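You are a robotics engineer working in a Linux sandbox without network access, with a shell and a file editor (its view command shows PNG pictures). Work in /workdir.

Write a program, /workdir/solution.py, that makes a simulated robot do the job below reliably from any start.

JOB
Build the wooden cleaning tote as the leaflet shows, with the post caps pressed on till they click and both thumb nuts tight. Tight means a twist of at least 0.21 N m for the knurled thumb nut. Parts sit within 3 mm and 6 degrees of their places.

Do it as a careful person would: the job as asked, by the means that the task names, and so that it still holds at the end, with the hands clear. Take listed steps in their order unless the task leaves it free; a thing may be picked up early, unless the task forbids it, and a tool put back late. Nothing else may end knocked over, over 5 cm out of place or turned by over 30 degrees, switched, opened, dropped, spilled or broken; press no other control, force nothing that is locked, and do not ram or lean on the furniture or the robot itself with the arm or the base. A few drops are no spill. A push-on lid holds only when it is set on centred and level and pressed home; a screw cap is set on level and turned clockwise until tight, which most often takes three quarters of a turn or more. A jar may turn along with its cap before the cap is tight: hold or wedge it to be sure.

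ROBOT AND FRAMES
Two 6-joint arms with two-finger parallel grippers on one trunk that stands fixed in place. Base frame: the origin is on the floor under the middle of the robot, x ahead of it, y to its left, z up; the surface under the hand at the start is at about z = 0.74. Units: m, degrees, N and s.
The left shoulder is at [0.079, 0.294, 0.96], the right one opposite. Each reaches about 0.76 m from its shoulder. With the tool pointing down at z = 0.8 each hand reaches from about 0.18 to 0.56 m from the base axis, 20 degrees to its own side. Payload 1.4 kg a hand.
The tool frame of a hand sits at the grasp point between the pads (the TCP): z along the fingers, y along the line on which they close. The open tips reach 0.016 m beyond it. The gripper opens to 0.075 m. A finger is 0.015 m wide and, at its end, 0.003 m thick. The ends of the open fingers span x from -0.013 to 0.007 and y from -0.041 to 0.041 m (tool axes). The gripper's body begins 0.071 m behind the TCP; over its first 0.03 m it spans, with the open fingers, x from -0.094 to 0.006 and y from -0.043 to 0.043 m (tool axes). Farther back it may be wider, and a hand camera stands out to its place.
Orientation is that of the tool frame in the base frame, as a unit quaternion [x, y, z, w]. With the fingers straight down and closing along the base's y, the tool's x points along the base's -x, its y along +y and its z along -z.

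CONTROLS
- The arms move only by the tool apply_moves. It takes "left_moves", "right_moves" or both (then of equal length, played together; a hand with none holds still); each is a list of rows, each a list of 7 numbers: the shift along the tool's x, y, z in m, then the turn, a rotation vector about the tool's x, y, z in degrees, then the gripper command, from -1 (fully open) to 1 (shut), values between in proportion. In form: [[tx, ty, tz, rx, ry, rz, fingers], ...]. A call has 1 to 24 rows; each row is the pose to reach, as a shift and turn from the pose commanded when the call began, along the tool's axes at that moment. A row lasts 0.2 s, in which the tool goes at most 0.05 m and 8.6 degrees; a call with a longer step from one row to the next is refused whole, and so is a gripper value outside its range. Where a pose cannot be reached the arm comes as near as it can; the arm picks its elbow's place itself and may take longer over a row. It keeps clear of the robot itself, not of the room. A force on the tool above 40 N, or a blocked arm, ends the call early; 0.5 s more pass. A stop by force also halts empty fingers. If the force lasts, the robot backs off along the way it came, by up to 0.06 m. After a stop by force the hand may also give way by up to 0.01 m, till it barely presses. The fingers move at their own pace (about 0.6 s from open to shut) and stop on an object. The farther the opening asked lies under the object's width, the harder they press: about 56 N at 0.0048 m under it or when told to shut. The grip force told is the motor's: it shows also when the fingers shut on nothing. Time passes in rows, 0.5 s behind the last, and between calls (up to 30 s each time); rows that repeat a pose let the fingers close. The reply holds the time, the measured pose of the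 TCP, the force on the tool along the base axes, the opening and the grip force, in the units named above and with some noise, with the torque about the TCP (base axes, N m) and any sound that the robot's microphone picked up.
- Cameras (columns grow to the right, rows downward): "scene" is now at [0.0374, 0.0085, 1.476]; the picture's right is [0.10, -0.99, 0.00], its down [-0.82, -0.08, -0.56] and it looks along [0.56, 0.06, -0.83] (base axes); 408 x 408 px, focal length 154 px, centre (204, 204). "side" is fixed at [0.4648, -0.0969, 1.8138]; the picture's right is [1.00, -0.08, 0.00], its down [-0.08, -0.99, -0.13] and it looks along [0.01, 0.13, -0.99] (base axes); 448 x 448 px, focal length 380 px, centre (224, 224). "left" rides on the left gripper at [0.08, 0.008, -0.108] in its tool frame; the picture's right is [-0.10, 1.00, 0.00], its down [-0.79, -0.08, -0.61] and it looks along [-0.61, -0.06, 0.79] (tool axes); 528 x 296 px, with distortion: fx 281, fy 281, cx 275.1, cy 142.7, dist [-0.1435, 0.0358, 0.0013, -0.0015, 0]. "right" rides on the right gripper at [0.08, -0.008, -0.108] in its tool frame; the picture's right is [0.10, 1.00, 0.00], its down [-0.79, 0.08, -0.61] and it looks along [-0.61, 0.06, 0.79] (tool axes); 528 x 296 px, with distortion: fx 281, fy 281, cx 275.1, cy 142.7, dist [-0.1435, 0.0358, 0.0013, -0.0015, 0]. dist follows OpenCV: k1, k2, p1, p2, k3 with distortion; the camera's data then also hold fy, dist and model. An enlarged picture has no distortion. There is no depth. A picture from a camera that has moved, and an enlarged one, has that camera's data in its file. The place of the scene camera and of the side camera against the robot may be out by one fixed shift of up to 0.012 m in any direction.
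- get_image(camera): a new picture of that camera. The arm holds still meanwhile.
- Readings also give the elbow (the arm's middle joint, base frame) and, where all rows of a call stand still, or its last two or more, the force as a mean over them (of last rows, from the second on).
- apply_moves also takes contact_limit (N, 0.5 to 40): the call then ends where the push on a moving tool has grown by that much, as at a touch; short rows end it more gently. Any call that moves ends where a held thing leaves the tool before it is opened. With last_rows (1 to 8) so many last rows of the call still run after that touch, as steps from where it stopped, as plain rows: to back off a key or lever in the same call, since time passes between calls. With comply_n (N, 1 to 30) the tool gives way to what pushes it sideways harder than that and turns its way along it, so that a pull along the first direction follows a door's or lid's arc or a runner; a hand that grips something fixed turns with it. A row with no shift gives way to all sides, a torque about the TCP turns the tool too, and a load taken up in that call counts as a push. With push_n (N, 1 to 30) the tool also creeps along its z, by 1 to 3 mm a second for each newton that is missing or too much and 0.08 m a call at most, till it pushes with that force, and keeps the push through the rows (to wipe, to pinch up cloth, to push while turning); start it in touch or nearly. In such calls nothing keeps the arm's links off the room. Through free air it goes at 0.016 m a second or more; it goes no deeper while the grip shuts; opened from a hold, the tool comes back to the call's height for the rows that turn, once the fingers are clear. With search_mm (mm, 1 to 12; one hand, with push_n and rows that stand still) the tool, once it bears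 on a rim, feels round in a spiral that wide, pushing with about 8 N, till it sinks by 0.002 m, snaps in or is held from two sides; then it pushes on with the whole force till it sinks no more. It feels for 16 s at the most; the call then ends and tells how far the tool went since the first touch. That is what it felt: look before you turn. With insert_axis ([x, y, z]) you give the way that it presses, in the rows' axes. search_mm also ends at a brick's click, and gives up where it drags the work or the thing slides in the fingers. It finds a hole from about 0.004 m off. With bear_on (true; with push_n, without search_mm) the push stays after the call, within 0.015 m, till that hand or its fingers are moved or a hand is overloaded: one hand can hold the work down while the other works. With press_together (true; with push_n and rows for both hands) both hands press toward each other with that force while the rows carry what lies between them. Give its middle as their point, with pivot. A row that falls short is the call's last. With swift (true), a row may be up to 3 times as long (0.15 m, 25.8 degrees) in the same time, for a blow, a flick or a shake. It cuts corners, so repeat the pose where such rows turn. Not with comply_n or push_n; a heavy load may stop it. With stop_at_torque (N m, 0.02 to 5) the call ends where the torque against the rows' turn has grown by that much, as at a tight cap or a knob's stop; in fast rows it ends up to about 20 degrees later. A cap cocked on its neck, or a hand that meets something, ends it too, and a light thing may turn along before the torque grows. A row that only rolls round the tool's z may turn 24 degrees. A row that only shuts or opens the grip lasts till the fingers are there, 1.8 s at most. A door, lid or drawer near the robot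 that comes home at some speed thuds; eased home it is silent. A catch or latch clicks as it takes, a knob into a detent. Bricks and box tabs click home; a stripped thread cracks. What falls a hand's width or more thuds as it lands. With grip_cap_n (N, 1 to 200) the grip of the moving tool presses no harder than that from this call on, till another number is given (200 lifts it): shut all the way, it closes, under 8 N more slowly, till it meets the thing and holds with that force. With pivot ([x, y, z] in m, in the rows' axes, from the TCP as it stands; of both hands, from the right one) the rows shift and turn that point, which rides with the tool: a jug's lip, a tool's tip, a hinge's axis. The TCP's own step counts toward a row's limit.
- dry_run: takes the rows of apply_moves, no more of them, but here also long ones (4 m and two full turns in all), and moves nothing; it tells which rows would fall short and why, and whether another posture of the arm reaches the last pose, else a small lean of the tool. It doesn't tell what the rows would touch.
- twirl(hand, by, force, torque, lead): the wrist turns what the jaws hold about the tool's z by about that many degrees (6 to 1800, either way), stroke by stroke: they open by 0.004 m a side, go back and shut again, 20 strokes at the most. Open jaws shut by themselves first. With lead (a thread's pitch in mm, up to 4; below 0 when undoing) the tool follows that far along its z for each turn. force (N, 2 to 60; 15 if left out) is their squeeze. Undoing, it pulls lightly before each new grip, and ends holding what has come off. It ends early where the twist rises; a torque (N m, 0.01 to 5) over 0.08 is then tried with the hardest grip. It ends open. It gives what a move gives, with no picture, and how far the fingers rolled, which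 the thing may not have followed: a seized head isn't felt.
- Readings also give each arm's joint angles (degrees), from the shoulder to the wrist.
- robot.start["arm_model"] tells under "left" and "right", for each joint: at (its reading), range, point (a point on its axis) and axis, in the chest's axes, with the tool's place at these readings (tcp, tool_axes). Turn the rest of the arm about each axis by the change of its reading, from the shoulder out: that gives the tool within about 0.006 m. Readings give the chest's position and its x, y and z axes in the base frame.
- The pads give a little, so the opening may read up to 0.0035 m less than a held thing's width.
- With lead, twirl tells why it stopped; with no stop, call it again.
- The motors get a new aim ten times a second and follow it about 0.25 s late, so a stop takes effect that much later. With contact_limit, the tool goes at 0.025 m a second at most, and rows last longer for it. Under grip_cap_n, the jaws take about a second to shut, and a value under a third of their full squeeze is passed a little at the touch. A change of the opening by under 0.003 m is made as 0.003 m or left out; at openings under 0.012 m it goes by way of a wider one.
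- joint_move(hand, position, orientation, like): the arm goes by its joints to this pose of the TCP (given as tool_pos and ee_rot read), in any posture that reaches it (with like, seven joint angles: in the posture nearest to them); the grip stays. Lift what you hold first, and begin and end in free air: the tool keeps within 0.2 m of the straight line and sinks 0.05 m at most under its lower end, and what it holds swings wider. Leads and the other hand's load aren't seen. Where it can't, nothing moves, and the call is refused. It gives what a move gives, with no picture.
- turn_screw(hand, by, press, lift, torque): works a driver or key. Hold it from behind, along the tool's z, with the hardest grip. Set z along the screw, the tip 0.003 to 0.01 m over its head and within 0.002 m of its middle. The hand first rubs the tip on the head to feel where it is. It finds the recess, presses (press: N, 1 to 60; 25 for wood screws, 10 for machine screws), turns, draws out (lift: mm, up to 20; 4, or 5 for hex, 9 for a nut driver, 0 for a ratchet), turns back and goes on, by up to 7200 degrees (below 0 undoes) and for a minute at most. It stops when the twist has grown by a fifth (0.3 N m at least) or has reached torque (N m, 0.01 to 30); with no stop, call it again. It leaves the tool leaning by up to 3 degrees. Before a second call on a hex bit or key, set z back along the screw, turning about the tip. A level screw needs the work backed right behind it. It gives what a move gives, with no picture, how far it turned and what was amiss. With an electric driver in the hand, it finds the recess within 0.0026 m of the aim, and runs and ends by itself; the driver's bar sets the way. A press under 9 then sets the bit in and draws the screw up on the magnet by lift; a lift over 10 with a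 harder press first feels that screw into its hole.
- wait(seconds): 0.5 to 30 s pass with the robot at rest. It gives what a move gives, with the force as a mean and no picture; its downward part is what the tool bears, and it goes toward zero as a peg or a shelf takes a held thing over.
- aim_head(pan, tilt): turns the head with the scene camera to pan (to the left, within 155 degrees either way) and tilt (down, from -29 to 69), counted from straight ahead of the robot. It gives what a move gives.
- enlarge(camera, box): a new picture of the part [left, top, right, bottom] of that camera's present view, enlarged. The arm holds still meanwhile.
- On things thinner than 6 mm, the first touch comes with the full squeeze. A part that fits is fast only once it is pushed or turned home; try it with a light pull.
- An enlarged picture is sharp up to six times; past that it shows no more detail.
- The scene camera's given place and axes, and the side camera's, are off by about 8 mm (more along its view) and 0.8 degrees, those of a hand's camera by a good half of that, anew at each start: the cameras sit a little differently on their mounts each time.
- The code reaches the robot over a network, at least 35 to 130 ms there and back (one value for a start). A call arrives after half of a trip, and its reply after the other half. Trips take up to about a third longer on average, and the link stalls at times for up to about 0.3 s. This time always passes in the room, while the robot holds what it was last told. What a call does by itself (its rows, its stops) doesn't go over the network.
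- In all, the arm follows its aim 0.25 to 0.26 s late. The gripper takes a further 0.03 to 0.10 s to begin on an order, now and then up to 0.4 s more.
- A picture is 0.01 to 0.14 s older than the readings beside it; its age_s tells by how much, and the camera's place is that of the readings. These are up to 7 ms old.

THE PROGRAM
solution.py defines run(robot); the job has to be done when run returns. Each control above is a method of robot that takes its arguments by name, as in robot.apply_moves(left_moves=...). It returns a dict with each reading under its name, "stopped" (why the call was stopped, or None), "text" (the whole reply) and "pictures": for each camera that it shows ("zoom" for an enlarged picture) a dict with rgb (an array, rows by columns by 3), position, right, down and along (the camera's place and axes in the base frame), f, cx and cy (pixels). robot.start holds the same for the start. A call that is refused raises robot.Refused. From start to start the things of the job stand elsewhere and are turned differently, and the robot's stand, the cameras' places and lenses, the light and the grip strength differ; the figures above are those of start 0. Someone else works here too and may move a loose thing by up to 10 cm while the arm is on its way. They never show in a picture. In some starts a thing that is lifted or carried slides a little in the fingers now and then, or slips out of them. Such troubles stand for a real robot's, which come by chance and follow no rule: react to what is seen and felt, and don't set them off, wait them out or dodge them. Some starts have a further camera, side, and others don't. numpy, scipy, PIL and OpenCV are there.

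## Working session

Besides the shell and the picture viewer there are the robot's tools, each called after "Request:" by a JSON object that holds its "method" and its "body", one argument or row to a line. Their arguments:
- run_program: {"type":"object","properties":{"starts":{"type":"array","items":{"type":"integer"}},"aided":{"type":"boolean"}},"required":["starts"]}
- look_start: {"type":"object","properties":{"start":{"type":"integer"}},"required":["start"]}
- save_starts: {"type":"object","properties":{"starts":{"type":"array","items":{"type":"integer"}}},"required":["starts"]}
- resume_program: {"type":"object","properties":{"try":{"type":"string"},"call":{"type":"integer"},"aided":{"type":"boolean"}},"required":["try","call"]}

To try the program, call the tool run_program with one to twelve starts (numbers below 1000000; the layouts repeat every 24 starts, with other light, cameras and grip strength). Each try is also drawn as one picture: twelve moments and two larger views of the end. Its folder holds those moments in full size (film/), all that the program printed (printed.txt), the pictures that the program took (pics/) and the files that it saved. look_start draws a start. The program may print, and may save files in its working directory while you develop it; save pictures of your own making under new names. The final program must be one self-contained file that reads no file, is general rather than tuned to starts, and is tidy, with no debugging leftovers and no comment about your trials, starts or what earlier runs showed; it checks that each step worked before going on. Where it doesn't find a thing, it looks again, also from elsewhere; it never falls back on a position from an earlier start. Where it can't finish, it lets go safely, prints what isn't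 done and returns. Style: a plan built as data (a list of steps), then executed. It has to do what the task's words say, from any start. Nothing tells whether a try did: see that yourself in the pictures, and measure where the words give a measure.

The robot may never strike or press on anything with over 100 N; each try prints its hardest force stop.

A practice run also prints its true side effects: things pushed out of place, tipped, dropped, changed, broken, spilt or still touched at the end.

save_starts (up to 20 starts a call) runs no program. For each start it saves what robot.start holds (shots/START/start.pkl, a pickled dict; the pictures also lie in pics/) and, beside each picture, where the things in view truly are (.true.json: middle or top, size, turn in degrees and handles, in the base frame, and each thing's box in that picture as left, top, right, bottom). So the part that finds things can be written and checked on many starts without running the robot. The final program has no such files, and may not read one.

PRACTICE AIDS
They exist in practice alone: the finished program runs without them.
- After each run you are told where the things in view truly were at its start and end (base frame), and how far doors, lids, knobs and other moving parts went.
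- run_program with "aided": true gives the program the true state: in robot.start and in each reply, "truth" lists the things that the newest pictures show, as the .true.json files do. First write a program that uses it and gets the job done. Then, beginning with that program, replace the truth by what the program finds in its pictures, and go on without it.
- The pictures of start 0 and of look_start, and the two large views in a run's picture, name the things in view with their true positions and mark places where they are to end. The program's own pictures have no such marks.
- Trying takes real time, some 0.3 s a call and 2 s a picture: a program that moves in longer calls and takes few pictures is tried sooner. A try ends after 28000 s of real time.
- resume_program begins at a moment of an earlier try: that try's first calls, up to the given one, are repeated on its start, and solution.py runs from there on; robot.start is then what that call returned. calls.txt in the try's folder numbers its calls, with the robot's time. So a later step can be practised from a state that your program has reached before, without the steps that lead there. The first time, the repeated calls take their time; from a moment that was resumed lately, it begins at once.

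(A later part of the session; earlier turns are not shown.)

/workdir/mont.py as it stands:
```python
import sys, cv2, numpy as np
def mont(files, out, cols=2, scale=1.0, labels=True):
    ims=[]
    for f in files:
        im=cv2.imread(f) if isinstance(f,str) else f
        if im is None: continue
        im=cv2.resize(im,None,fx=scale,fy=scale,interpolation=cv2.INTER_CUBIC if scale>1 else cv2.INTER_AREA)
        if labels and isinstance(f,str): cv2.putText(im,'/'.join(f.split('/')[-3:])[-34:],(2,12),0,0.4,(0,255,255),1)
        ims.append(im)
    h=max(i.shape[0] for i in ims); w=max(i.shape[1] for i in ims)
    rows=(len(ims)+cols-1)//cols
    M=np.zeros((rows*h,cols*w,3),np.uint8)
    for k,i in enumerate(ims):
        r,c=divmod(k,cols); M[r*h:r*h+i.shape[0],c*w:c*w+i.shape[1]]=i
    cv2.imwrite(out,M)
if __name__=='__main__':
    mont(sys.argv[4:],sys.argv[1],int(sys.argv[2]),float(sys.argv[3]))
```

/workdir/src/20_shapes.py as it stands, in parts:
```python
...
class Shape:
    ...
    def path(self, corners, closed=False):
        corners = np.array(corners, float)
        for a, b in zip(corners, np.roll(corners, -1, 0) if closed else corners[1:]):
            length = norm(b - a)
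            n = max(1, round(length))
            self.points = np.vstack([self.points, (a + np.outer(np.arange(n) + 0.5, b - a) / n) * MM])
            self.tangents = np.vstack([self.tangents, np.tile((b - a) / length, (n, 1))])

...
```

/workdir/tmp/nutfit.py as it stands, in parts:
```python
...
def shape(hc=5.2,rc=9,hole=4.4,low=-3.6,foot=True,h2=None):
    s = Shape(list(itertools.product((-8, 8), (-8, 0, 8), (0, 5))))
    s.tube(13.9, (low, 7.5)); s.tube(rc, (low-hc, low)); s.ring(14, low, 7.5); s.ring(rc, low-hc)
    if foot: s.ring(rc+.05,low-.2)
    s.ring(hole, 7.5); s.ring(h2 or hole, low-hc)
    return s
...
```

Request:
{"method": "run_program", "body": {
  "starts": [332,335,327,312,313,314,315,316,317,318,319,320]
}}

```text
start 332: the program ran to its end; ended at 1961 s after 1216 calls; force stops 0; side effects: none; picture: runs/039_start332/film.png
truly, at the start (base frame, m): tote base middle [0.442, 0.118, 0.834], turned -164.0 degrees; grooved post middle [0.263, -0.426, 0.78], turned -44.0 degrees; grooved post middle [0.456, -0.238, 0.78], turned 51.0 degrees; grooved post middle [0.234, -0.204, 0.78], turned 45.0 degrees; grooved post middle [0.462, -0.395, 0.78], turned 137.0 degrees; tote panel middle [0.366, 0.3, 0.783], turned -63.0 degrees; tote panel middle [0.427, 0.331, 0.783], turned -63.0 degrees; tote panel middle [0.457, 0.346, 0.783], turned -63.0 degrees; tote panel middle [0.549, 0.392, 0.783], turned -63.0 degrees; tote panel middle [0.397, 0.315, 0.783], turned -63.0 degrees; tote panel middle [0.518, 0.376, 0.783], turned -63.0 degrees; tote panel middle [0.488, 0.361, 0.783], turned -63.0 degrees; handle bar middle [0.367, -0.099, 0.747], turned 34.0 degrees; post cap middle [0.213, -0.059, 0.751], turned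 2.0 degrees; post cap middle [0.47, -0.08, 0.751], turned 175.0 degrees; post cap middle [0.307, -0.352, 0.751], turned 6.0 degrees
truly, at the end (base frame, m): tote base middle [0.352, 0.056, 0.834], turned -95.0 degrees; grooved post middle [0.288, -0.049, 0.79], turned 85.0 degrees; grooved post middle [0.417, 0.161, 0.79], turned 86.0 degrees; grooved post middle [0.307, 0.17, 0.79], turned -5.0 degrees; grooved post middle [0.398, -0.058, 0.79], turned 177.0 degrees; tote panel middle [0.403, -0.003, 0.792], turned -95.0 degrees; tote panel middle [0.412, 0.106, 0.792], turned 85.0 degrees; tote panel middle [0.302, 0.116, 0.792], turned -95.0 degrees; tote panel middle [0.293, 0.005, 0.792], turned 85.0 degrees; tote panel middle [0.362, 0.165, 0.792], turned -5.0 degrees; tote panel middle [0.343, -0.054, 0.792], turned -5.0 degrees; tote panel middle [0.353, 0.056, 0.792], turned -5.0 degrees; handle bar middle [0.352, 0.056, 0.912], turned 85.0 degrees; post cap middle [0.307, 0.17, 0.841], turned -136.0 degrees; post cap middle [0.398, -0.058, 0.841], turned 167.0 degrees; post cap middle [0.416, 0.161, 0.841], turned 91.0 degrees
set the base within reach: the base sticks
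press on the post cap 2: the cap is not as it was seen before
The thumb nut 1 bears 0.44 N m.
screw on the thumb nut 2: the nut does not run down its stud
The thumb nut 2 bears 0.44 N m.
The tote is built.

start 335: the program ran to its end; ended at 1791 s after 1094 calls; force stops 0; side effects: none; picture: runs/039_start335/film.png
truly, at the start (base frame, m): tote base middle [0.478, 0.121, 0.834], turned 82.0 degrees; grooved post middle [0.516, -0.299, 0.78], turned -179.0 degrees; grooved post middle [0.533, -0.184, 0.78], turned -123.0 degrees; grooved post middle [0.499, -0.064, 0.78], turned 12.0 degrees; grooved post middle [0.474, -0.329, 0.78], turned 106.0 degrees; tote panel middle [0.281, 0.38, 0.783], turned -100.0 degrees; tote panel middle [0.348, 0.368, 0.783], turned -100.0 degrees; tote panel middle [0.381, 0.362, 0.783], turned -100.0 degrees; tote panel middle [0.482, 0.344, 0.783], turned -100.0 degrees; tote panel middle [0.315, 0.374, 0.783], turned -100.0 degrees; tote panel middle [0.448, 0.35, 0.783], turned -100.0 degrees; tote panel middle [0.415, 0.356, 0.783], turned -100.0 degrees; handle bar middle [0.295, -0.014, 0.747], turned 111.0 degrees; post cap middle [0.566, -0.423, 0.751], turned -20.0 degrees; post cap middle [0.43, -0.116, 0.751], turned 62.0 degrees; post cap middle [0.256, -0.211, 0.751], turned 76.0 degrees
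truly, at the end (base frame, m): tote base middle [0.395, 0.117, 0.834], turned 67.0 degrees; grooved post middle [0.403, -0.005, 0.79], turned -112.0 degrees; grooved post middle [0.488, 0.198, 0.79], turned -22.0 degrees; grooved post middle [0.386, 0.24, 0.79], turned -23.0 degrees; grooved post middle [0.302, 0.037, 0.79], turned 66.0 degrees; tote panel middle [0.365, 0.189, 0.792], turned -112.0 degrees; tote panel middle [0.323, 0.088, 0.792], turned 67.0 degrees; tote panel middle [0.424, 0.046, 0.792], turned 67.0 degrees; tote panel middle [0.467, 0.147, 0.792], turned -113.0 degrees; tote panel middle [0.352, 0.015, 0.792], turned 157.0 degrees; tote panel middle [0.436, 0.218, 0.792], turned 157.0 degrees; tote panel middle [0.395, 0.117, 0.792], turned 157.0 degrees; handle bar middle [0.394, 0.117, 0.912], turned -113.0 degrees; post cap middle [0.403, -0.005, 0.841], turned 63.0 degrees; post cap middle [0.387, 0.24, 0.841], turned 145.0 degrees; post cap middle [0.302, 0.037, 0.841], turned 98.0 degrees
The thumb nut 1 bears 0.53 N m.
The thumb nut 2 bears 0.44 N m.
The tote is built.

start 327: the program ran to its end; ended at 1677 s after 1074 calls; force stops 0; side effects: none; picture: runs/039_start327/film.png
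truly, at the start (base frame, m): tote base middle [0.479, 0.062, 0.834], turned -157.0 degrees; grooved post middle [0.464, -0.316, 0.78], turned -54.0 degrees; grooved post middle [0.466, -0.091, 0.78], turned -89.0 degrees; grooved post middle [0.298, -0.272, 0.78], turned 93.0 degrees; grooved post middle [0.37, -0.121, 0.78], turned 16.0 degrees; tote panel middle [0.216, 0.309, 0.783], turned -108.0 degrees; tote panel middle [0.281, 0.288, 0.783], turned -108.0 degrees; tote panel middle [0.313, 0.277, 0.783], turned -108.0 degrees; tote panel middle [0.411, 0.246, 0.783], turned -108.0 degrees; tote panel middle [0.249, 0.298, 0.783], turned -108.0 degrees; tote panel middle [0.378, 0.256, 0.783], turned -108.0 degrees; tote panel middle [0.346, 0.267, 0.783], turned -108.0 degrees; handle bar middle [0.267, 0.047, 0.747], turned 1.0 degrees; post cap middle [0.411, -0.216, 0.751], turned -99.0 degrees; post cap middle [0.503, -0.379, 0.751], turned -143.0 degrees; post cap middle [0.209, -0.202, 0.751], turned -124.0 degrees
truly, at the end (base frame, m): tote base middle [0.382, 0.105, 0.834], turned -171.0 degrees; grooved post middle [0.281, 0.034, 0.79], turned 8.0 degrees; grooved post middle [0.264, 0.143, 0.79], turned 9.0 degrees; grooved post middle [0.498, 0.068, 0.79], turned 99.0 degrees; grooved post middle [0.482, 0.176, 0.79], turned 9.0 degrees; tote panel middle [0.427, 0.168, 0.792], turned -171.0 degrees; tote panel middle [0.319, 0.151, 0.792], turned -172.0 degrees; tote panel middle [0.444, 0.06, 0.792], turned -171.0 degrees; tote panel middle [0.336, 0.043, 0.792], turned 9.0 degrees; tote panel middle [0.273, 0.089, 0.792], turned 99.0 degrees; tote panel middle [0.49, 0.122, 0.792], turned 99.0 degrees; tote panel middle [0.381,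 0.105, 0.792], turned 99.0 degrees; handle bar middle [0.381, 0.105, 0.912], turned 8.0 degrees; post cap middle [0.499, 0.068, 0.841], turned -74.0 degrees; post cap middle [0.264, 0.143, 0.841], turned -30.0 degrees; post cap middle [0.281, 0.034, 0.841], turned 154.0 degrees
The thumb nut 1 bears 0.46 N m.
The thumb nut 2 bears 0.45 N m.
The tote is built.

start 312: the program ran to its end; ended at 1861 s after 1146 calls; force stops 0; side effects: none; picture: runs/039_start312/film.png
truly, at the start (base frame, m): tote base middle [0.555, 0.201, 0.834], turned 174.0 degrees; grooved post middle [0.477, -0.415, 0.78], turned -153.0 degrees; grooved post middle [0.426, 0.074, 0.78], turned 12.0 degrees; grooved post middle [0.38, -0.198, 0.78], turned 14.0 degrees; grooved post middle [0.405, -0.099, 0.78], turned -70.0 degrees; tote panel middle [0.352, 0.427, 0.783], turned -106.0 degrees; tote panel middle [0.417, 0.408, 0.783], turned -106.0 degrees; tote panel middle [0.45, 0.399, 0.783], turned -106.0 degrees; tote panel middle [0.548, 0.37, 0.783], turned -106.0 degrees; tote panel middle [0.385, 0.418, 0.783], turned -106.0 degrees; tote panel middle [0.515, 0.38, 0.783], turned -106.0 degrees; tote panel middle [0.482, 0.389, 0.783], turned -106.0 degrees; handle bar middle [0.354, 0.063, 0.747], turned -12.0 degrees; post cap middle [0.572, -0.044, 0.751], turned -98.0 degrees; post cap middle [0.323, -0.157, 0.751], turned 132.0 degrees; post cap middle [0.522, 0.03, 0.751], turned -33.0 degrees
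truly, at the end (base frame, m): tote base middle [0.352, 0.073, 0.834], turned -96.0 degrees; grooved post middle [0.395, -0.043, 0.79], turned -96.0 degrees; grooved post middle [0.31, 0.188, 0.79], turned -6.0 degrees; grooved post middle [0.286, -0.03, 0.79], turned 83.0 degrees; grooved post middle [0.419, 0.176, 0.79], turned -96.0 degrees; tote panel middle [0.292, 0.024, 0.792], turned 84.0 degrees; tote panel middle [0.401, 0.013, 0.792], turned 84.0 degrees; tote panel middle [0.304, 0.134, 0.792], turned 84.0 degrees; tote panel middle [0.413, 0.121, 0.792], turned 84.0 degrees; tote panel middle [0.364, 0.182, 0.792], turned 174.0 degrees; tote panel middle [0.34, -0.036, 0.792], turned 174.0 degrees; tote panel middle [0.352, 0.073, 0.792], turned 174.0 degrees; handle bar middle [0.352, 0.073, 0.912], turned 84.0 degrees; post cap middle [0.395, -0.042, 0.841], turned -46.0 degrees; post cap middle [0.31, 0.189, 0.841], turned 81.0 degrees; post cap middle [0.419, 0.176, 0.841], turned 141.0 degrees
The thumb nut 1 bears 0.47 N m.
screw on the thumb nut 2: the nut does not go in
The thumb nut 2 bears 0.46 N m.
The tote is built.

start 313: the program ran to its end; ended at 1879 s after 1158 calls; force stops 0; side effects: none; picture: runs/039_start313/film.png
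truly, at the start (base frame, m): tote base middle [0.486, 0.09, 0.834], turned 86.0 degrees; grooved post middle [0.408, -0.159, 0.78], turned 142.0 degrees; grooved post middle [0.432, -0.236, 0.78], turned 118.0 degrees; grooved post middle [0.322, -0.232, 0.78], turned -141.0 degrees; grooved post middle [0.498, -0.184, 0.78], turned 175.0 degrees; tote panel middle [0.423, 0.412, 0.783], turned -95.0 degrees; tote panel middle [0.491, 0.407, 0.783], turned -95.0 degrees; tote panel middle [0.525, 0.404, 0.783], turned -95.0 degrees; tote panel middle [0.627, 0.396, 0.783], turned -95.0 degrees; tote panel middle [0.457, 0.409, 0.783], turned -95.0 degrees; tote panel middle [0.593, 0.398, 0.783], turned -95.0 degrees; tote panel middle [0.559, 0.401, 0.783], turned -95.0 degrees; handle bar middle [0.36, 0.233, 0.747], turned -174.0 degrees; post cap middle [0.268, -0.244, 0.751], turned 22.0 degrees; post cap middle [0.522, -0.126, 0.751], turned -98.0 degrees; post cap middle [0.546, -0.176, 0.751], turned 121.0 degrees
truly, at the end (base frame, m): tote base middle [0.348, 0.064, 0.834], turned 86.0 degrees; grooved post middle [0.395, -0.05, 0.79], turned 178.0 degrees; grooved post middle [0.41, 0.17, 0.79], turned 176.0 degrees; grooved post middle [0.285, -0.042, 0.79], turned -96.0 degrees; grooved post middle [0.301, 0.178, 0.79], turned 87.0 degrees; tote panel middle [0.29, 0.013, 0.792], turned 86.0 degrees; tote panel middle [0.399, 0.006, 0.792], turned 86.0 degrees; tote panel middle [0.297, 0.123, 0.792], turned 86.0 degrees; tote panel middle [0.406, 0.115, 0.792], turned 86.0 degrees; tote panel middle [0.339, -0.046, 0.792], turned 176.0 degrees; tote panel middle [0.356, 0.174, 0.792], turned 176.0 degrees; tote panel middle [0.348, 0.064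, 0.792], turned 176.0 degrees; handle bar middle [0.348, 0.064, 0.912], turned -94.0 degrees; post cap middle [0.395, -0.049, 0.841], turned 107.0 degrees; post cap middle [0.41, 0.17, 0.841], turned -57.0 degrees; post cap middle [0.3, 0.178, 0.841], turned -4.0 degrees
The thumb nut 1 bears 0.44 N m.
The thumb nut 2 bears 0.43 N m.
The tote is built.

start 314: the program ran to its end; ended at 1607 s after 997 calls; force stops 0; side effects: none; picture: runs/039_start314/film.png
truly, at the start (base frame, m): tote base middle [0.399, -0.01, 0.834], turned 89.0 degrees; grooved post middle [0.323, -0.423, 0.78], turned -146.0 degrees; grooved post middle [0.384, -0.198, 0.78], turned 112.0 degrees; grooved post middle [0.253, -0.213, 0.78], turned 57.0 degrees; grooved post middle [0.354, -0.252, 0.78], turned 90.0 degrees; tote panel middle [0.33, 0.225, 0.783], turned -90.0 degrees; tote panel middle [0.398, 0.225, 0.783], turned -90.0 degrees; tote panel middle [0.432, 0.225, 0.783], turned -90.0 degrees; tote panel middle [0.534, 0.224, 0.783], turned -90.0 degrees; tote panel middle [0.364, 0.225, 0.783], turned -90.0 degrees; tote panel middle [0.5, 0.225, 0.783], turned -90.0 degrees; tote panel middle [0.466, 0.225, 0.783], turned -90.0 degrees; handle bar middle [0.626, -0.034, 0.747], turned -83.0 degrees; post cap middle [0.546, -0.406, 0.751], turned 32.0 degrees; post cap middle [0.252, -0.323, 0.751], turned 106.0 degrees; post cap middle [0.555, -0.295, 0.751], turned -140.0 degrees
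truly, at the end (base frame, m): tote base middle [0.329, 0.014, 0.834], turned 88.0 degrees; grooved post middle [0.278, 0.126, 0.79], turned -92.0 degrees; grooved post middle [0.381, -0.097, 0.79], turned 179.0 degrees; grooved post middle [0.271, -0.094, 0.79], turned 178.0 degrees; grooved post middle [0.387, 0.123, 0.79], turned 179.0 degrees; tote panel middle [0.276, 0.07, 0.792], turned -92.0 degrees; tote panel middle [0.386, 0.068, 0.792], turned -92.0 degrees; tote panel middle [0.382, -0.043, 0.792], turned -91.0 degrees; tote panel middle [0.273, -0.039, 0.792], turned 89.0 degrees; tote panel middle [0.326, -0.096, 0.792], turned -2.0 degrees; tote panel middle [0.333, 0.124, 0.792], turned -2.0 degrees; tote panel middle [0.329, 0.014, 0.792], turned -1.0 degrees; handle bar middle [0.329, 0.014, 0.912], turned -92.0 degrees; post cap middle [0.271, -0.094, 0.841], turned -60.0 degrees; post cap middle [0.277, 0.126, 0.841], turned -30.0 degrees; post cap middle [0.387, 0.123, 0.841], turned -92.0 degrees
press on the post cap 3: something has been moved
The thumb nut 1 bears 0.43 N m.
The thumb nut 2 bears 0.47 N m.
The tote is built.

start 315: the program ran to its end; ended at 1796 s after 1172 calls; force stops 0; side effects: none; picture: runs/039_start315/film.png
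truly, at the start (base frame, m): tote base middle [0.479, 0.013, 0.834], turned 95.0 degrees; grooved post middle [0.486, -0.489, 0.78], turned -111.0 degrees; grooved post middle [0.529, -0.252, 0.78], turned -130.0 degrees; grooved post middle [0.314, -0.208, 0.78], turned 140.0 degrees; grooved post middle [0.457, -0.2, 0.78], turned 98.0 degrees; tote panel middle [0.359, 0.313, 0.783], turned -102.0 degrees; tote panel middle [0.426, 0.299, 0.783], turned -102.0 degrees; tote panel middle [0.459, 0.292, 0.783], turned -102.0 degrees; tote panel middle [0.559, 0.27, 0.783], turned -102.0 degrees; tote panel middle [0.392, 0.306, 0.783], turned -102.0 degrees; tote panel middle [0.525, 0.277, 0.783], turned -102.0 degrees; tote panel middle [0.492, 0.285, 0.783], turned -102.0 degrees; handle bar middle [0.286, 0.026, 0.747], turned -142.0 degrees; post cap middle [0.431, -0.429, 0.751], turned 93.0 degrees; post cap middle [0.369, -0.353, 0.751], turned -153.0 degrees; post cap middle [0.269, -0.259, 0.751], turned -66.0 degrees
truly, at the end (base frame, m): tote base middle [0.343, 0.046, 0.834], turned 93.0 degrees; grooved post middle [0.392, 0.158, 0.79], turned -176.0 degrees; grooved post middle [0.282, 0.152, 0.79], turned -87.0 degrees; grooved post middle [0.295, -0.067, 0.79], turned -176.0 degrees; grooved post middle [0.405, -0.061, 0.79], turned -176.0 degrees; tote panel middle [0.396, 0.104, 0.792], turned 93.0 degrees; tote panel middle [0.286, 0.097, 0.792], turned 93.0 degrees; tote panel middle [0.402, -0.007, 0.792], turned 94.0 degrees; tote panel middle [0.292, -0.012, 0.792], turned 93.0 degrees; tote panel middle [0.338, 0.155, 0.792], turned -177.0 degrees; tote panel middle [0.35, -0.065, 0.792], turned -177.0 degrees; tote panel middle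 [0.344, 0.046, 0.792], turned -177.0 degrees; handle bar middle [0.344, 0.046, 0.912], turned -87.0 degrees; post cap middle [0.282, 0.152, 0.841], turned 157.0 degrees; post cap middle [0.295, -0.067, 0.841], turned -134.0 degrees; post cap middle [0.405, -0.061, 0.841], turned -108.0 degrees
The thumb nut 1 bears 0.47 N m.
The thumb nut 2 bears 0.43 N m.
The tote is built.

start 316: the program ran to its end; ended at 1871 s after 1177 calls; force stops 0; side effects: none; picture: runs/039_start316/film.png
truly, at the start (base frame, m): tote base middle [0.54, -0.035, 0.834], turned -88.0 degrees; grooved post middle [0.658, 0.041, 0.78], turned -107.0 degrees; grooved post middle [0.458, -0.302, 0.78], turned 176.0 degrees; grooved post middle [0.39, -0.103, 0.78], turned -78.0 degrees; grooved post middle [0.488, -0.385, 0.78], turned -35.0 degrees; tote panel middle [0.449, 0.268, 0.783], turned -79.0 degrees; tote panel middle [0.516, 0.282, 0.783], turned -79.0 degrees; tote panel middle [0.55, 0.288, 0.783], turned -79.0 degrees; tote panel middle [0.65, 0.308, 0.783], turned -79.0 degrees; tote panel middle [0.483, 0.275, 0.783], turned -79.0 degrees; tote panel middle [0.616, 0.302, 0.783], turned -79.0 degrees; tote panel middle [0.583, 0.295, 0.783], turned -79.0 degrees; handle bar middle [0.396, -0.229, 0.747], turned 91.0 degrees; post cap middle [0.579, -0.433, 0.751], turned -68.0 degrees; post cap middle [0.341, -0.11, 0.751], turned 133.0 degrees; post cap middle [0.341, -0.324, 0.751], turned -89.0 degrees
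truly, at the end (base frame, m): tote base middle [0.359, 0.035, 0.834], turned -87.0 degrees; grooved post middle [0.298, 0.141, 0.79], turned -87.0 degrees; grooved post middle [0.42, -0.071, 0.79], turned -86.0 degrees; grooved post middle [0.31, -0.077, 0.79], turned -87.0 degrees; grooved post middle [0.407, 0.148, 0.79], turned 93.0 degrees; tote panel middle [0.307, -0.022, 0.792], turned -87.0 degrees; tote panel middle [0.301, 0.086, 0.792], turned -87.0 degrees; tote panel middle [0.417, -0.016, 0.792], turned -87.0 degrees; tote panel middle [0.411, 0.093, 0.792], turned -87.0 degrees; tote panel middle [0.364, -0.074, 0.792], turned 3.0 degrees; tote panel middle [0.353, 0.144, 0.792], turned 3.0 degrees; tote panel middle [0.358, 0.035, 0.792], turned 3.0 degrees; handle bar middle [0.358, 0.035, 0.912], turned 93.0 degrees; post cap middle [0.297, 0.142, 0.841], turned -4.0 degrees; post cap middle [0.407, 0.148, 0.841], turned -176.0 degrees; post cap middle [0.31, -0.078, 0.841], turned -70.0 degrees
put in the corner post 3: something has been moved
press on the post cap 3: something has been moved
press on the post cap 3: something has been moved
The thumb nut 1 bears 0.43 N m.
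The thumb nut 2 bears 0.46 N m.
The tote is built.

start 317: the program ran to its end; ended at 1657 s after 1014 calls; force stops 0; side effects: none; picture: runs/039_start317/film.png
truly, at the start (base frame, m): tote base middle [0.426, 0.154, 0.834], turned -89.0 degrees; grooved post middle [0.375, -0.326, 0.78], turned -78.0 degrees; grooved post middle [0.376, -0.096, 0.78], turned 69.0 degrees; grooved post middle [0.487, -0.244, 0.78], turned -103.0 degrees; grooved post middle [0.226, 0.013, 0.78], turned 45.0 degrees; tote panel middle [0.285, 0.366, 0.783], turned -92.0 degrees; tote panel middle [0.353, 0.363, 0.783], turned -92.0 degrees; tote panel middle [0.387, 0.362, 0.783], turned -92.0 degrees; tote panel middle [0.489, 0.358, 0.783], turned -92.0 degrees; tote panel middle [0.319, 0.365, 0.783], turned -92.0 degrees; tote panel middle [0.455, 0.359, 0.783], turned -92.0 degrees; tote panel middle [0.421, 0.361, 0.783], turned -92.0 degrees; handle bar middle [0.252, 0.146, 0.747], turned -1.0 degrees; post cap middle [0.495, -0.367, 0.751], turned -49.0 degrees; post cap middle [0.378, -0.425, 0.751], turned -33.0 degrees; post cap middle [0.472, -0.056, 0.751], turned 149.0 degrees
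truly, at the end (base frame, m): tote base middle [0.37, 0.117, 0.834], turned -105.0 degrees; grooved post middle [0.345, 0.237, 0.79], turned 75.0 degrees; grooved post middle [0.395, -0.003, 0.79], turned 75.0 degrees; grooved post middle [0.289, 0.025, 0.79], turned -105.0 degrees; grooved post middle [0.451, 0.209, 0.79], turned 76.0 degrees; tote panel middle [0.331, 0.184, 0.792], turned -105.0 degrees; tote panel middle [0.303, 0.078, 0.792], turned 76.0 degrees; tote panel middle [0.409, 0.049, 0.792], turned 76.0 degrees; tote panel middle [0.437, 0.156, 0.792], turned -105.0 degrees; tote panel middle [0.342, 0.01, 0.792], turned 165.0 degrees; tote panel middle [0.398, 0.223, 0.792], turned 165.0 degrees; tote panel middle [0.37, 0.117, 0.792], turned 165.0 degrees; handle bar middle [0.369, 0.117, 0.912], turned -105.0 degrees; post cap middle [0.451, 0.21, 0.841], turned 72.0 degrees; post cap middle [0.344, 0.238, 0.841], turned 87.0 degrees; post cap middle [0.395, -0.003, 0.841], turned 164.0 degrees
The thumb nut 1 bears 0.47 N m.
The thumb nut 2 bears 0.46 N m.
The tote is built.

start 318: the program ran to its end; ended at 1818 s after 1055 calls; force stops 0; side effects: none; picture: runs/039_start318/film.png
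truly, at the start (base frame, m): tote base middle [0.411, 0.065, 0.834], turned 91.0 degrees; grooved post middle [0.24, -0.094, 0.78], turned 67.0 degrees; grooved post middle [0.397, -0.15, 0.78], turned -76.0 degrees; grooved post middle [0.48, -0.214, 0.78], turned 70.0 degrees; grooved post middle [0.264, -0.146, 0.78], turned -64.0 degrees; tote panel middle [0.302, 0.358, 0.783], turned -100.0 degrees; tote panel middle [0.369, 0.346, 0.783], turned -100.0 degrees; tote panel middle [0.402, 0.34, 0.783], turned -100.0 degrees; tote panel middle [0.503, 0.323, 0.783], turned -100.0 degrees; tote panel middle [0.335, 0.352, 0.783], turned -100.0 degrees; tote panel middle [0.469, 0.328, 0.783], turned -100.0 degrees; tote panel middle [0.436, 0.334, 0.783], turned -100.0 degrees; handle bar middle [0.26, 0.051, 0.747], turned -21.0 degrees; post cap middle [0.187, -0.088, 0.751], turned -24.0 degrees; post cap middle [0.494, -0.405, 0.751], turned -136.0 degrees; post cap middle [0.43, -0.21, 0.751], turned 166.0 degrees
truly, at the end (base frame, m): tote base middle [0.395, 0.116, 0.834], turned 76.0 degrees; grooved post middle [0.314, 0.023, 0.79], turned -15.0 degrees; grooved post middle [0.421, -0.004, 0.79], turned -15.0 degrees; grooved post middle [0.369, 0.236, 0.79], turned -104.0 degrees; grooved post middle [0.475, 0.209, 0.79], turned 167.0 degrees; tote panel middle [0.328, 0.077, 0.792], turned 76.0 degrees; tote panel middle [0.461, 0.156, 0.792], turned -105.0 degrees; tote panel middle [0.435, 0.049, 0.792], turned 76.0 degrees; tote panel middle [0.355, 0.183, 0.792], turned -104.0 degrees; tote panel middle [0.422, 0.222, 0.792], turned 166.0 degrees; tote panel middle [0.368, 0.01, 0.792], turned 166.0 degrees; tote panel middle [0.395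, 0.116, 0.792], turned 166.0 degrees; handle bar middle [0.395, 0.116, 0.912], turned 76.0 degrees; post cap middle [0.368, 0.237, 0.841], turned 171.0 degrees; post cap middle [0.475, 0.209, 0.841], turned 106.0 degrees; post cap middle [0.421, -0.004, 0.841], turned -43.0 degrees
The thumb nut 1 bears 0.45 N m.
The thumb nut 2 bears 0.47 N m.
The tote is built.

start 319: the program ran to its end; ended at 1856 s after 1152 calls; force stops 0; side effects: none; picture: runs/039_start319/film.png
truly, at the start (base frame, m): tote base middle [0.521, 0.039, 0.834], turned -91.0 degrees; grooved post middle [0.362, -0.265, 0.78], turned 122.0 degrees; grooved post middle [0.485, -0.135, 0.78], turned 37.0 degrees; grooved post middle [0.505, -0.291, 0.78], turned -89.0 degrees; grooved post middle [0.357, 0.024, 0.78], turned -103.0 degrees; tote panel middle [0.462, 0.339, 0.783], turned -76.0 degrees; tote panel middle [0.528, 0.356, 0.783], turned -76.0 degrees; tote panel middle [0.561, 0.365, 0.783], turned -76.0 degrees; tote panel middle [0.66, 0.39, 0.783], turned -76.0 degrees; tote panel middle [0.495, 0.348, 0.783], turned -76.0 degrees; tote panel middle [0.627, 0.382, 0.783], turned -76.0 degrees; tote panel middle [0.594, 0.373, 0.783], turned -76.0 degrees; handle bar middle [0.36, 0.198, 0.747], turned -136.0 degrees; post cap middle [0.431, -0.246, 0.751], turned 172.0 degrees; post cap middle [0.616, -0.306, 0.751], turned 80.0 degrees; post cap middle [0.32, 0.086, 0.751], turned -154.0 degrees
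truly, at the end (base frame, m): tote base middle [0.354, 0.118, 0.834], turned -92.0 degrees; grooved post middle [0.295, 0.01, 0.79], turned 88.0 degrees; grooved post middle [0.414, 0.226, 0.79], turned 178.0 degrees; grooved post middle [0.405, 0.006, 0.79], turned -93.0 degrees; grooved post middle [0.304, 0.231, 0.79], turned -93.0 degrees; tote panel middle [0.297, 0.066, 0.792], turned -92.0 degrees; tote panel middle [0.411, 0.171, 0.792], turned 88.0 degrees; tote panel middle [0.302, 0.175, 0.792], turned 87.0 degrees; tote panel middle [0.407, 0.061, 0.792], turned 88.0 degrees; tote panel middle [0.359, 0.228, 0.792], turned -2.0 degrees; tote panel middle [0.349, 0.008, 0.792], turned -2.0 degrees; tote panel middle [0.354, 0.118, 0.792], turned 177.0 degrees; handle bar middle [0.354, 0.119, 0.912], turned -92.0 degrees; post cap middle [0.304, 0.23, 0.841], turned -9.0 degrees; post cap middle [0.405, 0.006, 0.841], turned -43.0 degrees; post cap middle [0.414, 0.226, 0.841], turned -22.0 degrees
The thumb nut 1 bears 0.51 N m.
The thumb nut 2 bears 0.49 N m.
The tote is built.

start 320: the program ran to its end; ended at 1667 s after 1086 calls; force stops 0; side effects: none; picture: runs/039_start320/film.png
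truly, at the start (base frame, m): tote base middle [0.554, 0.162, 0.834], turned -21.0 degrees; grooved post middle [0.354, -0.047, 0.78], turned 14.0 degrees; grooved post middle [0.464, -0.19, 0.78], turned 19.0 degrees; grooved post middle [0.506, -0.345, 0.78], turned -76.0 degrees; grooved post middle [0.284, -0.413, 0.78], turned 30.0 degrees; tote panel middle [0.31, 0.356, 0.783], turned -78.0 degrees; tote panel middle [0.376, 0.37, 0.783], turned -78.0 degrees; tote panel middle [0.41, 0.377, 0.783], turned -78.0 degrees; tote panel middle [0.51, 0.397, 0.783], turned -78.0 degrees; tote panel middle [0.343, 0.363, 0.783], turned -78.0 degrees; tote panel middle [0.476, 0.39, 0.783], turned -78.0 degrees; tote panel middle [0.443, 0.383, 0.783], turned -78.0 degrees; handle bar middle [0.298, 0.099, 0.747], turned -9.0 degrees; post cap middle [0.267, -0.187, 0.751], turned -145.0 degrees; post cap middle [0.349, -0.388, 0.751], turned -43.0 degrees; post cap middle [0.41, -0.287, 0.751], turned 61.0 degrees
truly, at the end (base frame, m): tote base middle [0.396, 0.129, 0.834], turned -112.0 degrees; grooved post middle [0.406, 0.006, 0.79], turned -21.0 degrees; grooved post middle [0.304, 0.047, 0.79], turned 68.0 degrees; grooved post middle [0.488, 0.21, 0.79], turned 69.0 degrees; grooved post middle [0.386, 0.251, 0.79], turned 68.0 degrees; tote panel middle [0.325, 0.098, 0.792], turned -112.0 degrees; tote panel middle [0.467, 0.16, 0.792], turned -112.0 degrees; tote panel middle [0.426, 0.058, 0.792], turned 68.0 degrees; tote panel middle [0.365, 0.201, 0.792], turned -112.0 degrees; tote panel middle [0.355, 0.026, 0.792], turned -22.0 degrees; tote panel middle [0.437, 0.23, 0.792], turned -22.0 degrees; tote panel middle [0.396, 0.13, 0.792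], turned 158.0 degrees; handle bar middle [0.396, 0.129, 0.912], turned 68.0 degrees; post cap middle [0.406, 0.007, 0.841], turned 103.0 degrees; post cap middle [0.385, 0.252, 0.841], turned 71.0 degrees; post cap middle [0.304, 0.047, 0.841], turned 39.0 degrees
set the base within reach: the bar is not as it was seen before
The thumb nut 1 bears 0.46 N m.
The thumb nut 2 bears 0.44 N m.
The tote is built.
```

```bash
cd /workdir && cmp solution.py tmp/solution_039.py && echo same && ls runs | grep 039 && python3 tmp/ends.py 039 && cat tmp/ends.py && cat tmp/pv.py
```

```text
same
039_start312
039_start313
039_start314
039_start315
039_start316
039_start317
039_start318
039_start319
039_start320
039_start327
039_start332
039_start335
import sys,glob,cv2
sys.path.insert(0,'/workdir')
from mont import mont
ims=[]
for d in sorted(glob.glob('/workdir/runs/%s_start*'%sys.argv[1])):
    im=cv2.imread(sorted(glob.glob(d+'/film/11_*.png'))[0]); h,w=im.shape[:2]
    c=im[int(.36*h):int(.62*h),int(.27*w):int(.59*w)]
    c=cv2.resize(c,(400,325),interpolation=cv2.INTER_CUBIC); cv2.putText(c,d.split('_')[-1],(3,15),0,.5,(0,255,255),1); ims.append(c)
mont(ims,'/workdir/tmp/m.png',4,1.0,False)
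import cv2,sys,os,json,numpy as np
sys.path.insert(0,'/workdir')
from mont import mont
d,t0,t1=sys.argv[1],float(sys.argv[2]),float(sys.argv[3])
P=d+'/pics/'
calls=[l.split() for l in open(d+'/calls.txt')]
shots=[(int(c[0]),float(c[1])) for c in calls if c[3] in('enlarge','get_image')]
fs=sorted([f for f in os.listdir(P) if f.endswith('png') and not f.startswith('000')],key=lambda f:int(f.split('_')[0]))
assert len(fs)==len(shots),(len(fs),len(shots))
ims=[];k=0
for f,(n,t) in zip(fs,shots):
    if not t0<=t<=t1: continue
    j=json.load(open(P+f[:-3]+'json')); p=np.round(j.get('position'),3)
    if p[2]>1.4:
        k+=1
        if k%8!=7: continue
    im=cv2.imread(P+f); w=330; s=w/im.shape[1]; im=cv2.resize(im,(w,int(im.shape[0]*s)),interpolation=cv2.INTER_AREA)[:186]
    im=(255*(im/255.)**.7).astype(np.uint8)
    cv2.putText(im,'%s c%d %.0fs'%(f[:-4],n,t),(2,14),0,.45,(0,255,255),1); ims.append(im)
print(len(ims))
mont(ims[:60],'/workdir/tmp/m.png',6,1.0)
```

View /workdir/tmp/m.png

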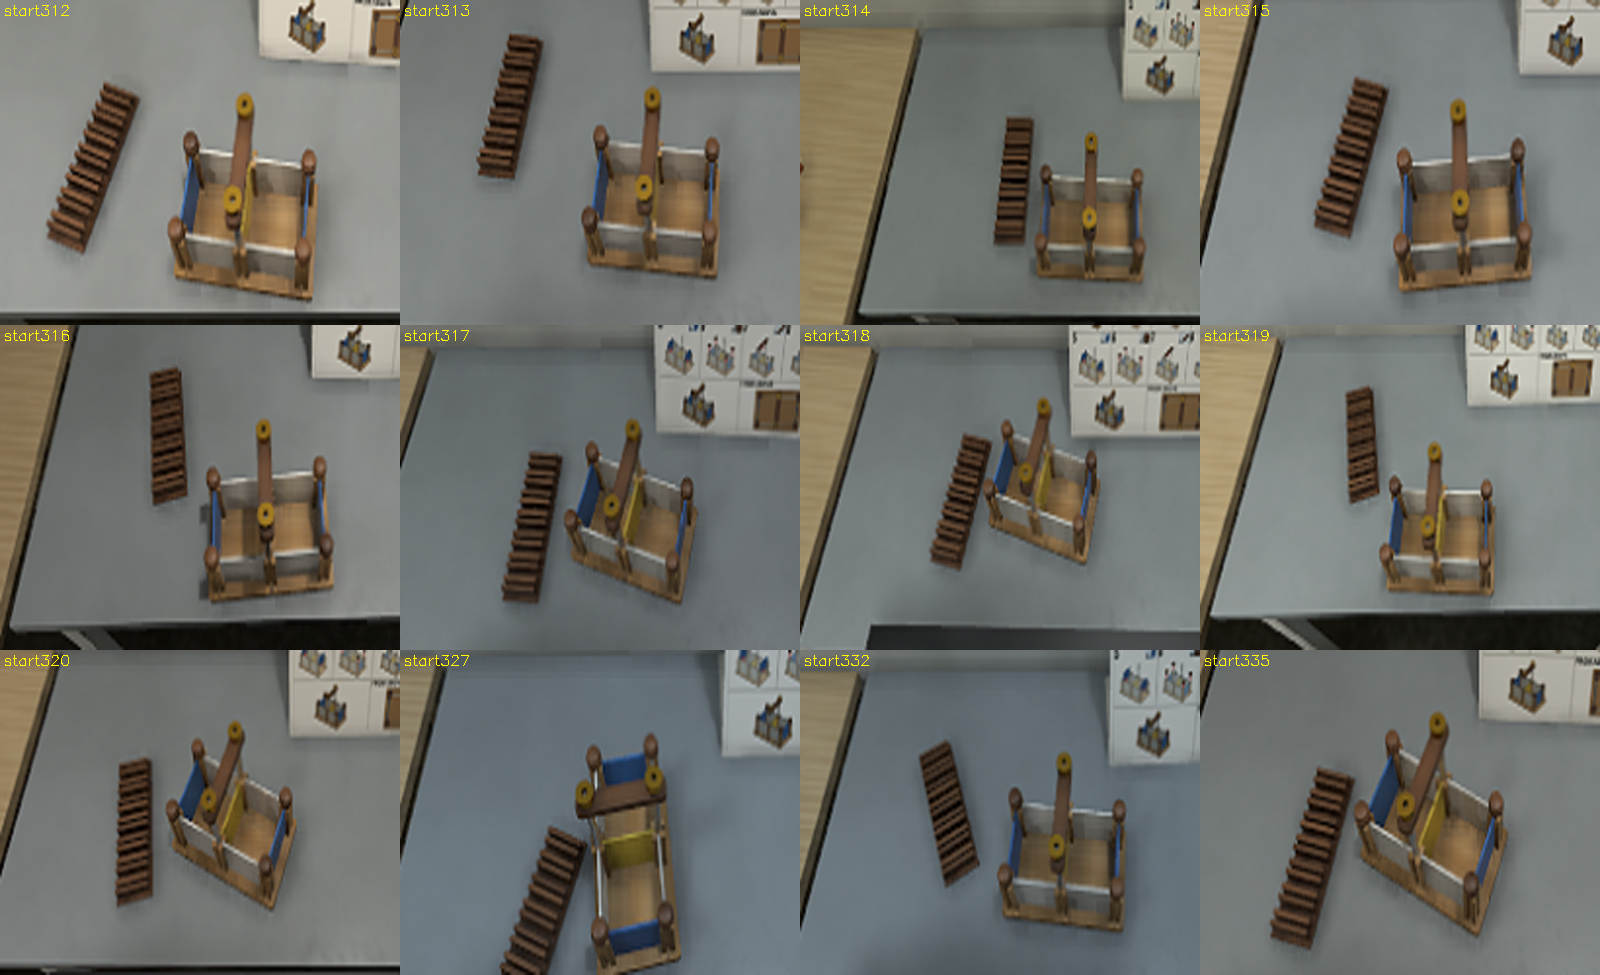

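```bash
cd /workdir && ls runs/039_start332/pics | tail -20; tail -25 runs/039_start332/printed.txt; ls runs/039_start332 runs/039_start332/film; tail -30 runs/039_start332/calls.txt | cut -c1-120
```

```text
941_zoom.json
941_zoom.png
943_zoom.json
943_zoom.png
945_right.json
945_right.png
946_zoom.json
946_zoom.png
950_zoom.json
950_zoom.png
966_left.json
966_left.png
967_zoom.json
967_zoom.png
979_zoom.json
979_zoom.png
987_zoom.json
987_zoom.png
996_zoom.json
996_zoom.png
set the base within reach: the base sticks
press on the post cap 2: the cap is not as it was seen before
The thumb nut 1 bears 0.44 N m.
screw on the thumb nut 2: the nut does not run down its stud
The thumb nut 2 bears 0.44 N m.
The tote is built.
runs/039_start332:
calls.txt
film
film.png
pics
printed.txt
solution.py

runs/039_start332/film:
00_0s.png
01_82s.png
02_132s.png
03_216s.png
04_309s.png
05_489s.png
06_674s.png
07_972s.png
08_1148s.png
09_1413s.png
10_1651s.png
11_1961s.png
1187 1916.8 s apply_moves
1188 1917.8 s apply_moves
1189 1923.2 s apply_moves
1190 1924.2 s apply_moves
1191 1924.3 s enlarge
1192 1925.8 s apply_moves
1193 1927.3 s apply_moves
1194 1930.3 s apply_moves
1195 1931.5 s apply_moves
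1196 1932.7 s apply_moves
1197 1933.9 s apply_moves
1198 1935.1 s apply_moves
1199 1936.3 s apply_moves
1200 1937.5 s apply_moves
1201 1938.7 s apply_moves
1202 1939.8 s apply_moves
1203 1941.0 s apply_moves
1204 1942.2 s apply_moves
1205 1943.4 s apply_moves
1206 1944.6 s apply_moves
1207 1945.8 s apply_moves
1208 1947.0 s apply_moves
1209 1948.2 s apply_moves
1210 1949.3 s apply_moves
1211 1950.5 s apply_moves
1212 1951.3 s apply_moves
1213 1952.3 s apply_moves
1214 1954.1 s apply_moves
1215 1959.7 s apply_moves
1216 1961.0 s apply_moves
```

```bash
cd /workdir && cat > tmp/lastpics.py <<'E'
import cv2,sys,os,json,glob,numpy as np
sys.path.insert(0,'/workdir')
from mont import mont
ims=[]
n=int(sys.argv[2])
ds=sorted(glob.glob('/workdir/runs/%s_start*'%sys.argv[1]))
if len(sys.argv)>3: ds=[d for d in ds if d.split('start')[-1] in sys.argv[3].split(',')]
for d in ds:
    P=d+'/pics/'
    fs=sorted([f for f in os.listdir(P) if f.endswith('png') and not f.startswith('000')],key=lambda f:int(f.split('_')[0]))[-n:]
    for f in fs:
        im=cv2.imread(P+f); s=min(260/im.shape[1],190/im.shape[0]); im=cv2.resize(im,(int(im.shape[1]*s),int(im.shape[0]*s)),interpolation=cv2.INTER_AREA)
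        c=np.zeros((190,260,3),np.uint8); c[:im.shape[0],:im.shape[1]]=(255*(im/255.)**.7).astype(np.uint8)
        cv2.putText(c,d.split('start')[-1]+' '+f[:-4],(2,14),0,.45,(0,255,255),1); ims.append(c)
mont(ims,'/workdir/tmp/m.png',n,1.0,False)
E
python3 tmp/lastpics.py 039 7 312,313,314,315,316,332
```

```text
(no output)
```

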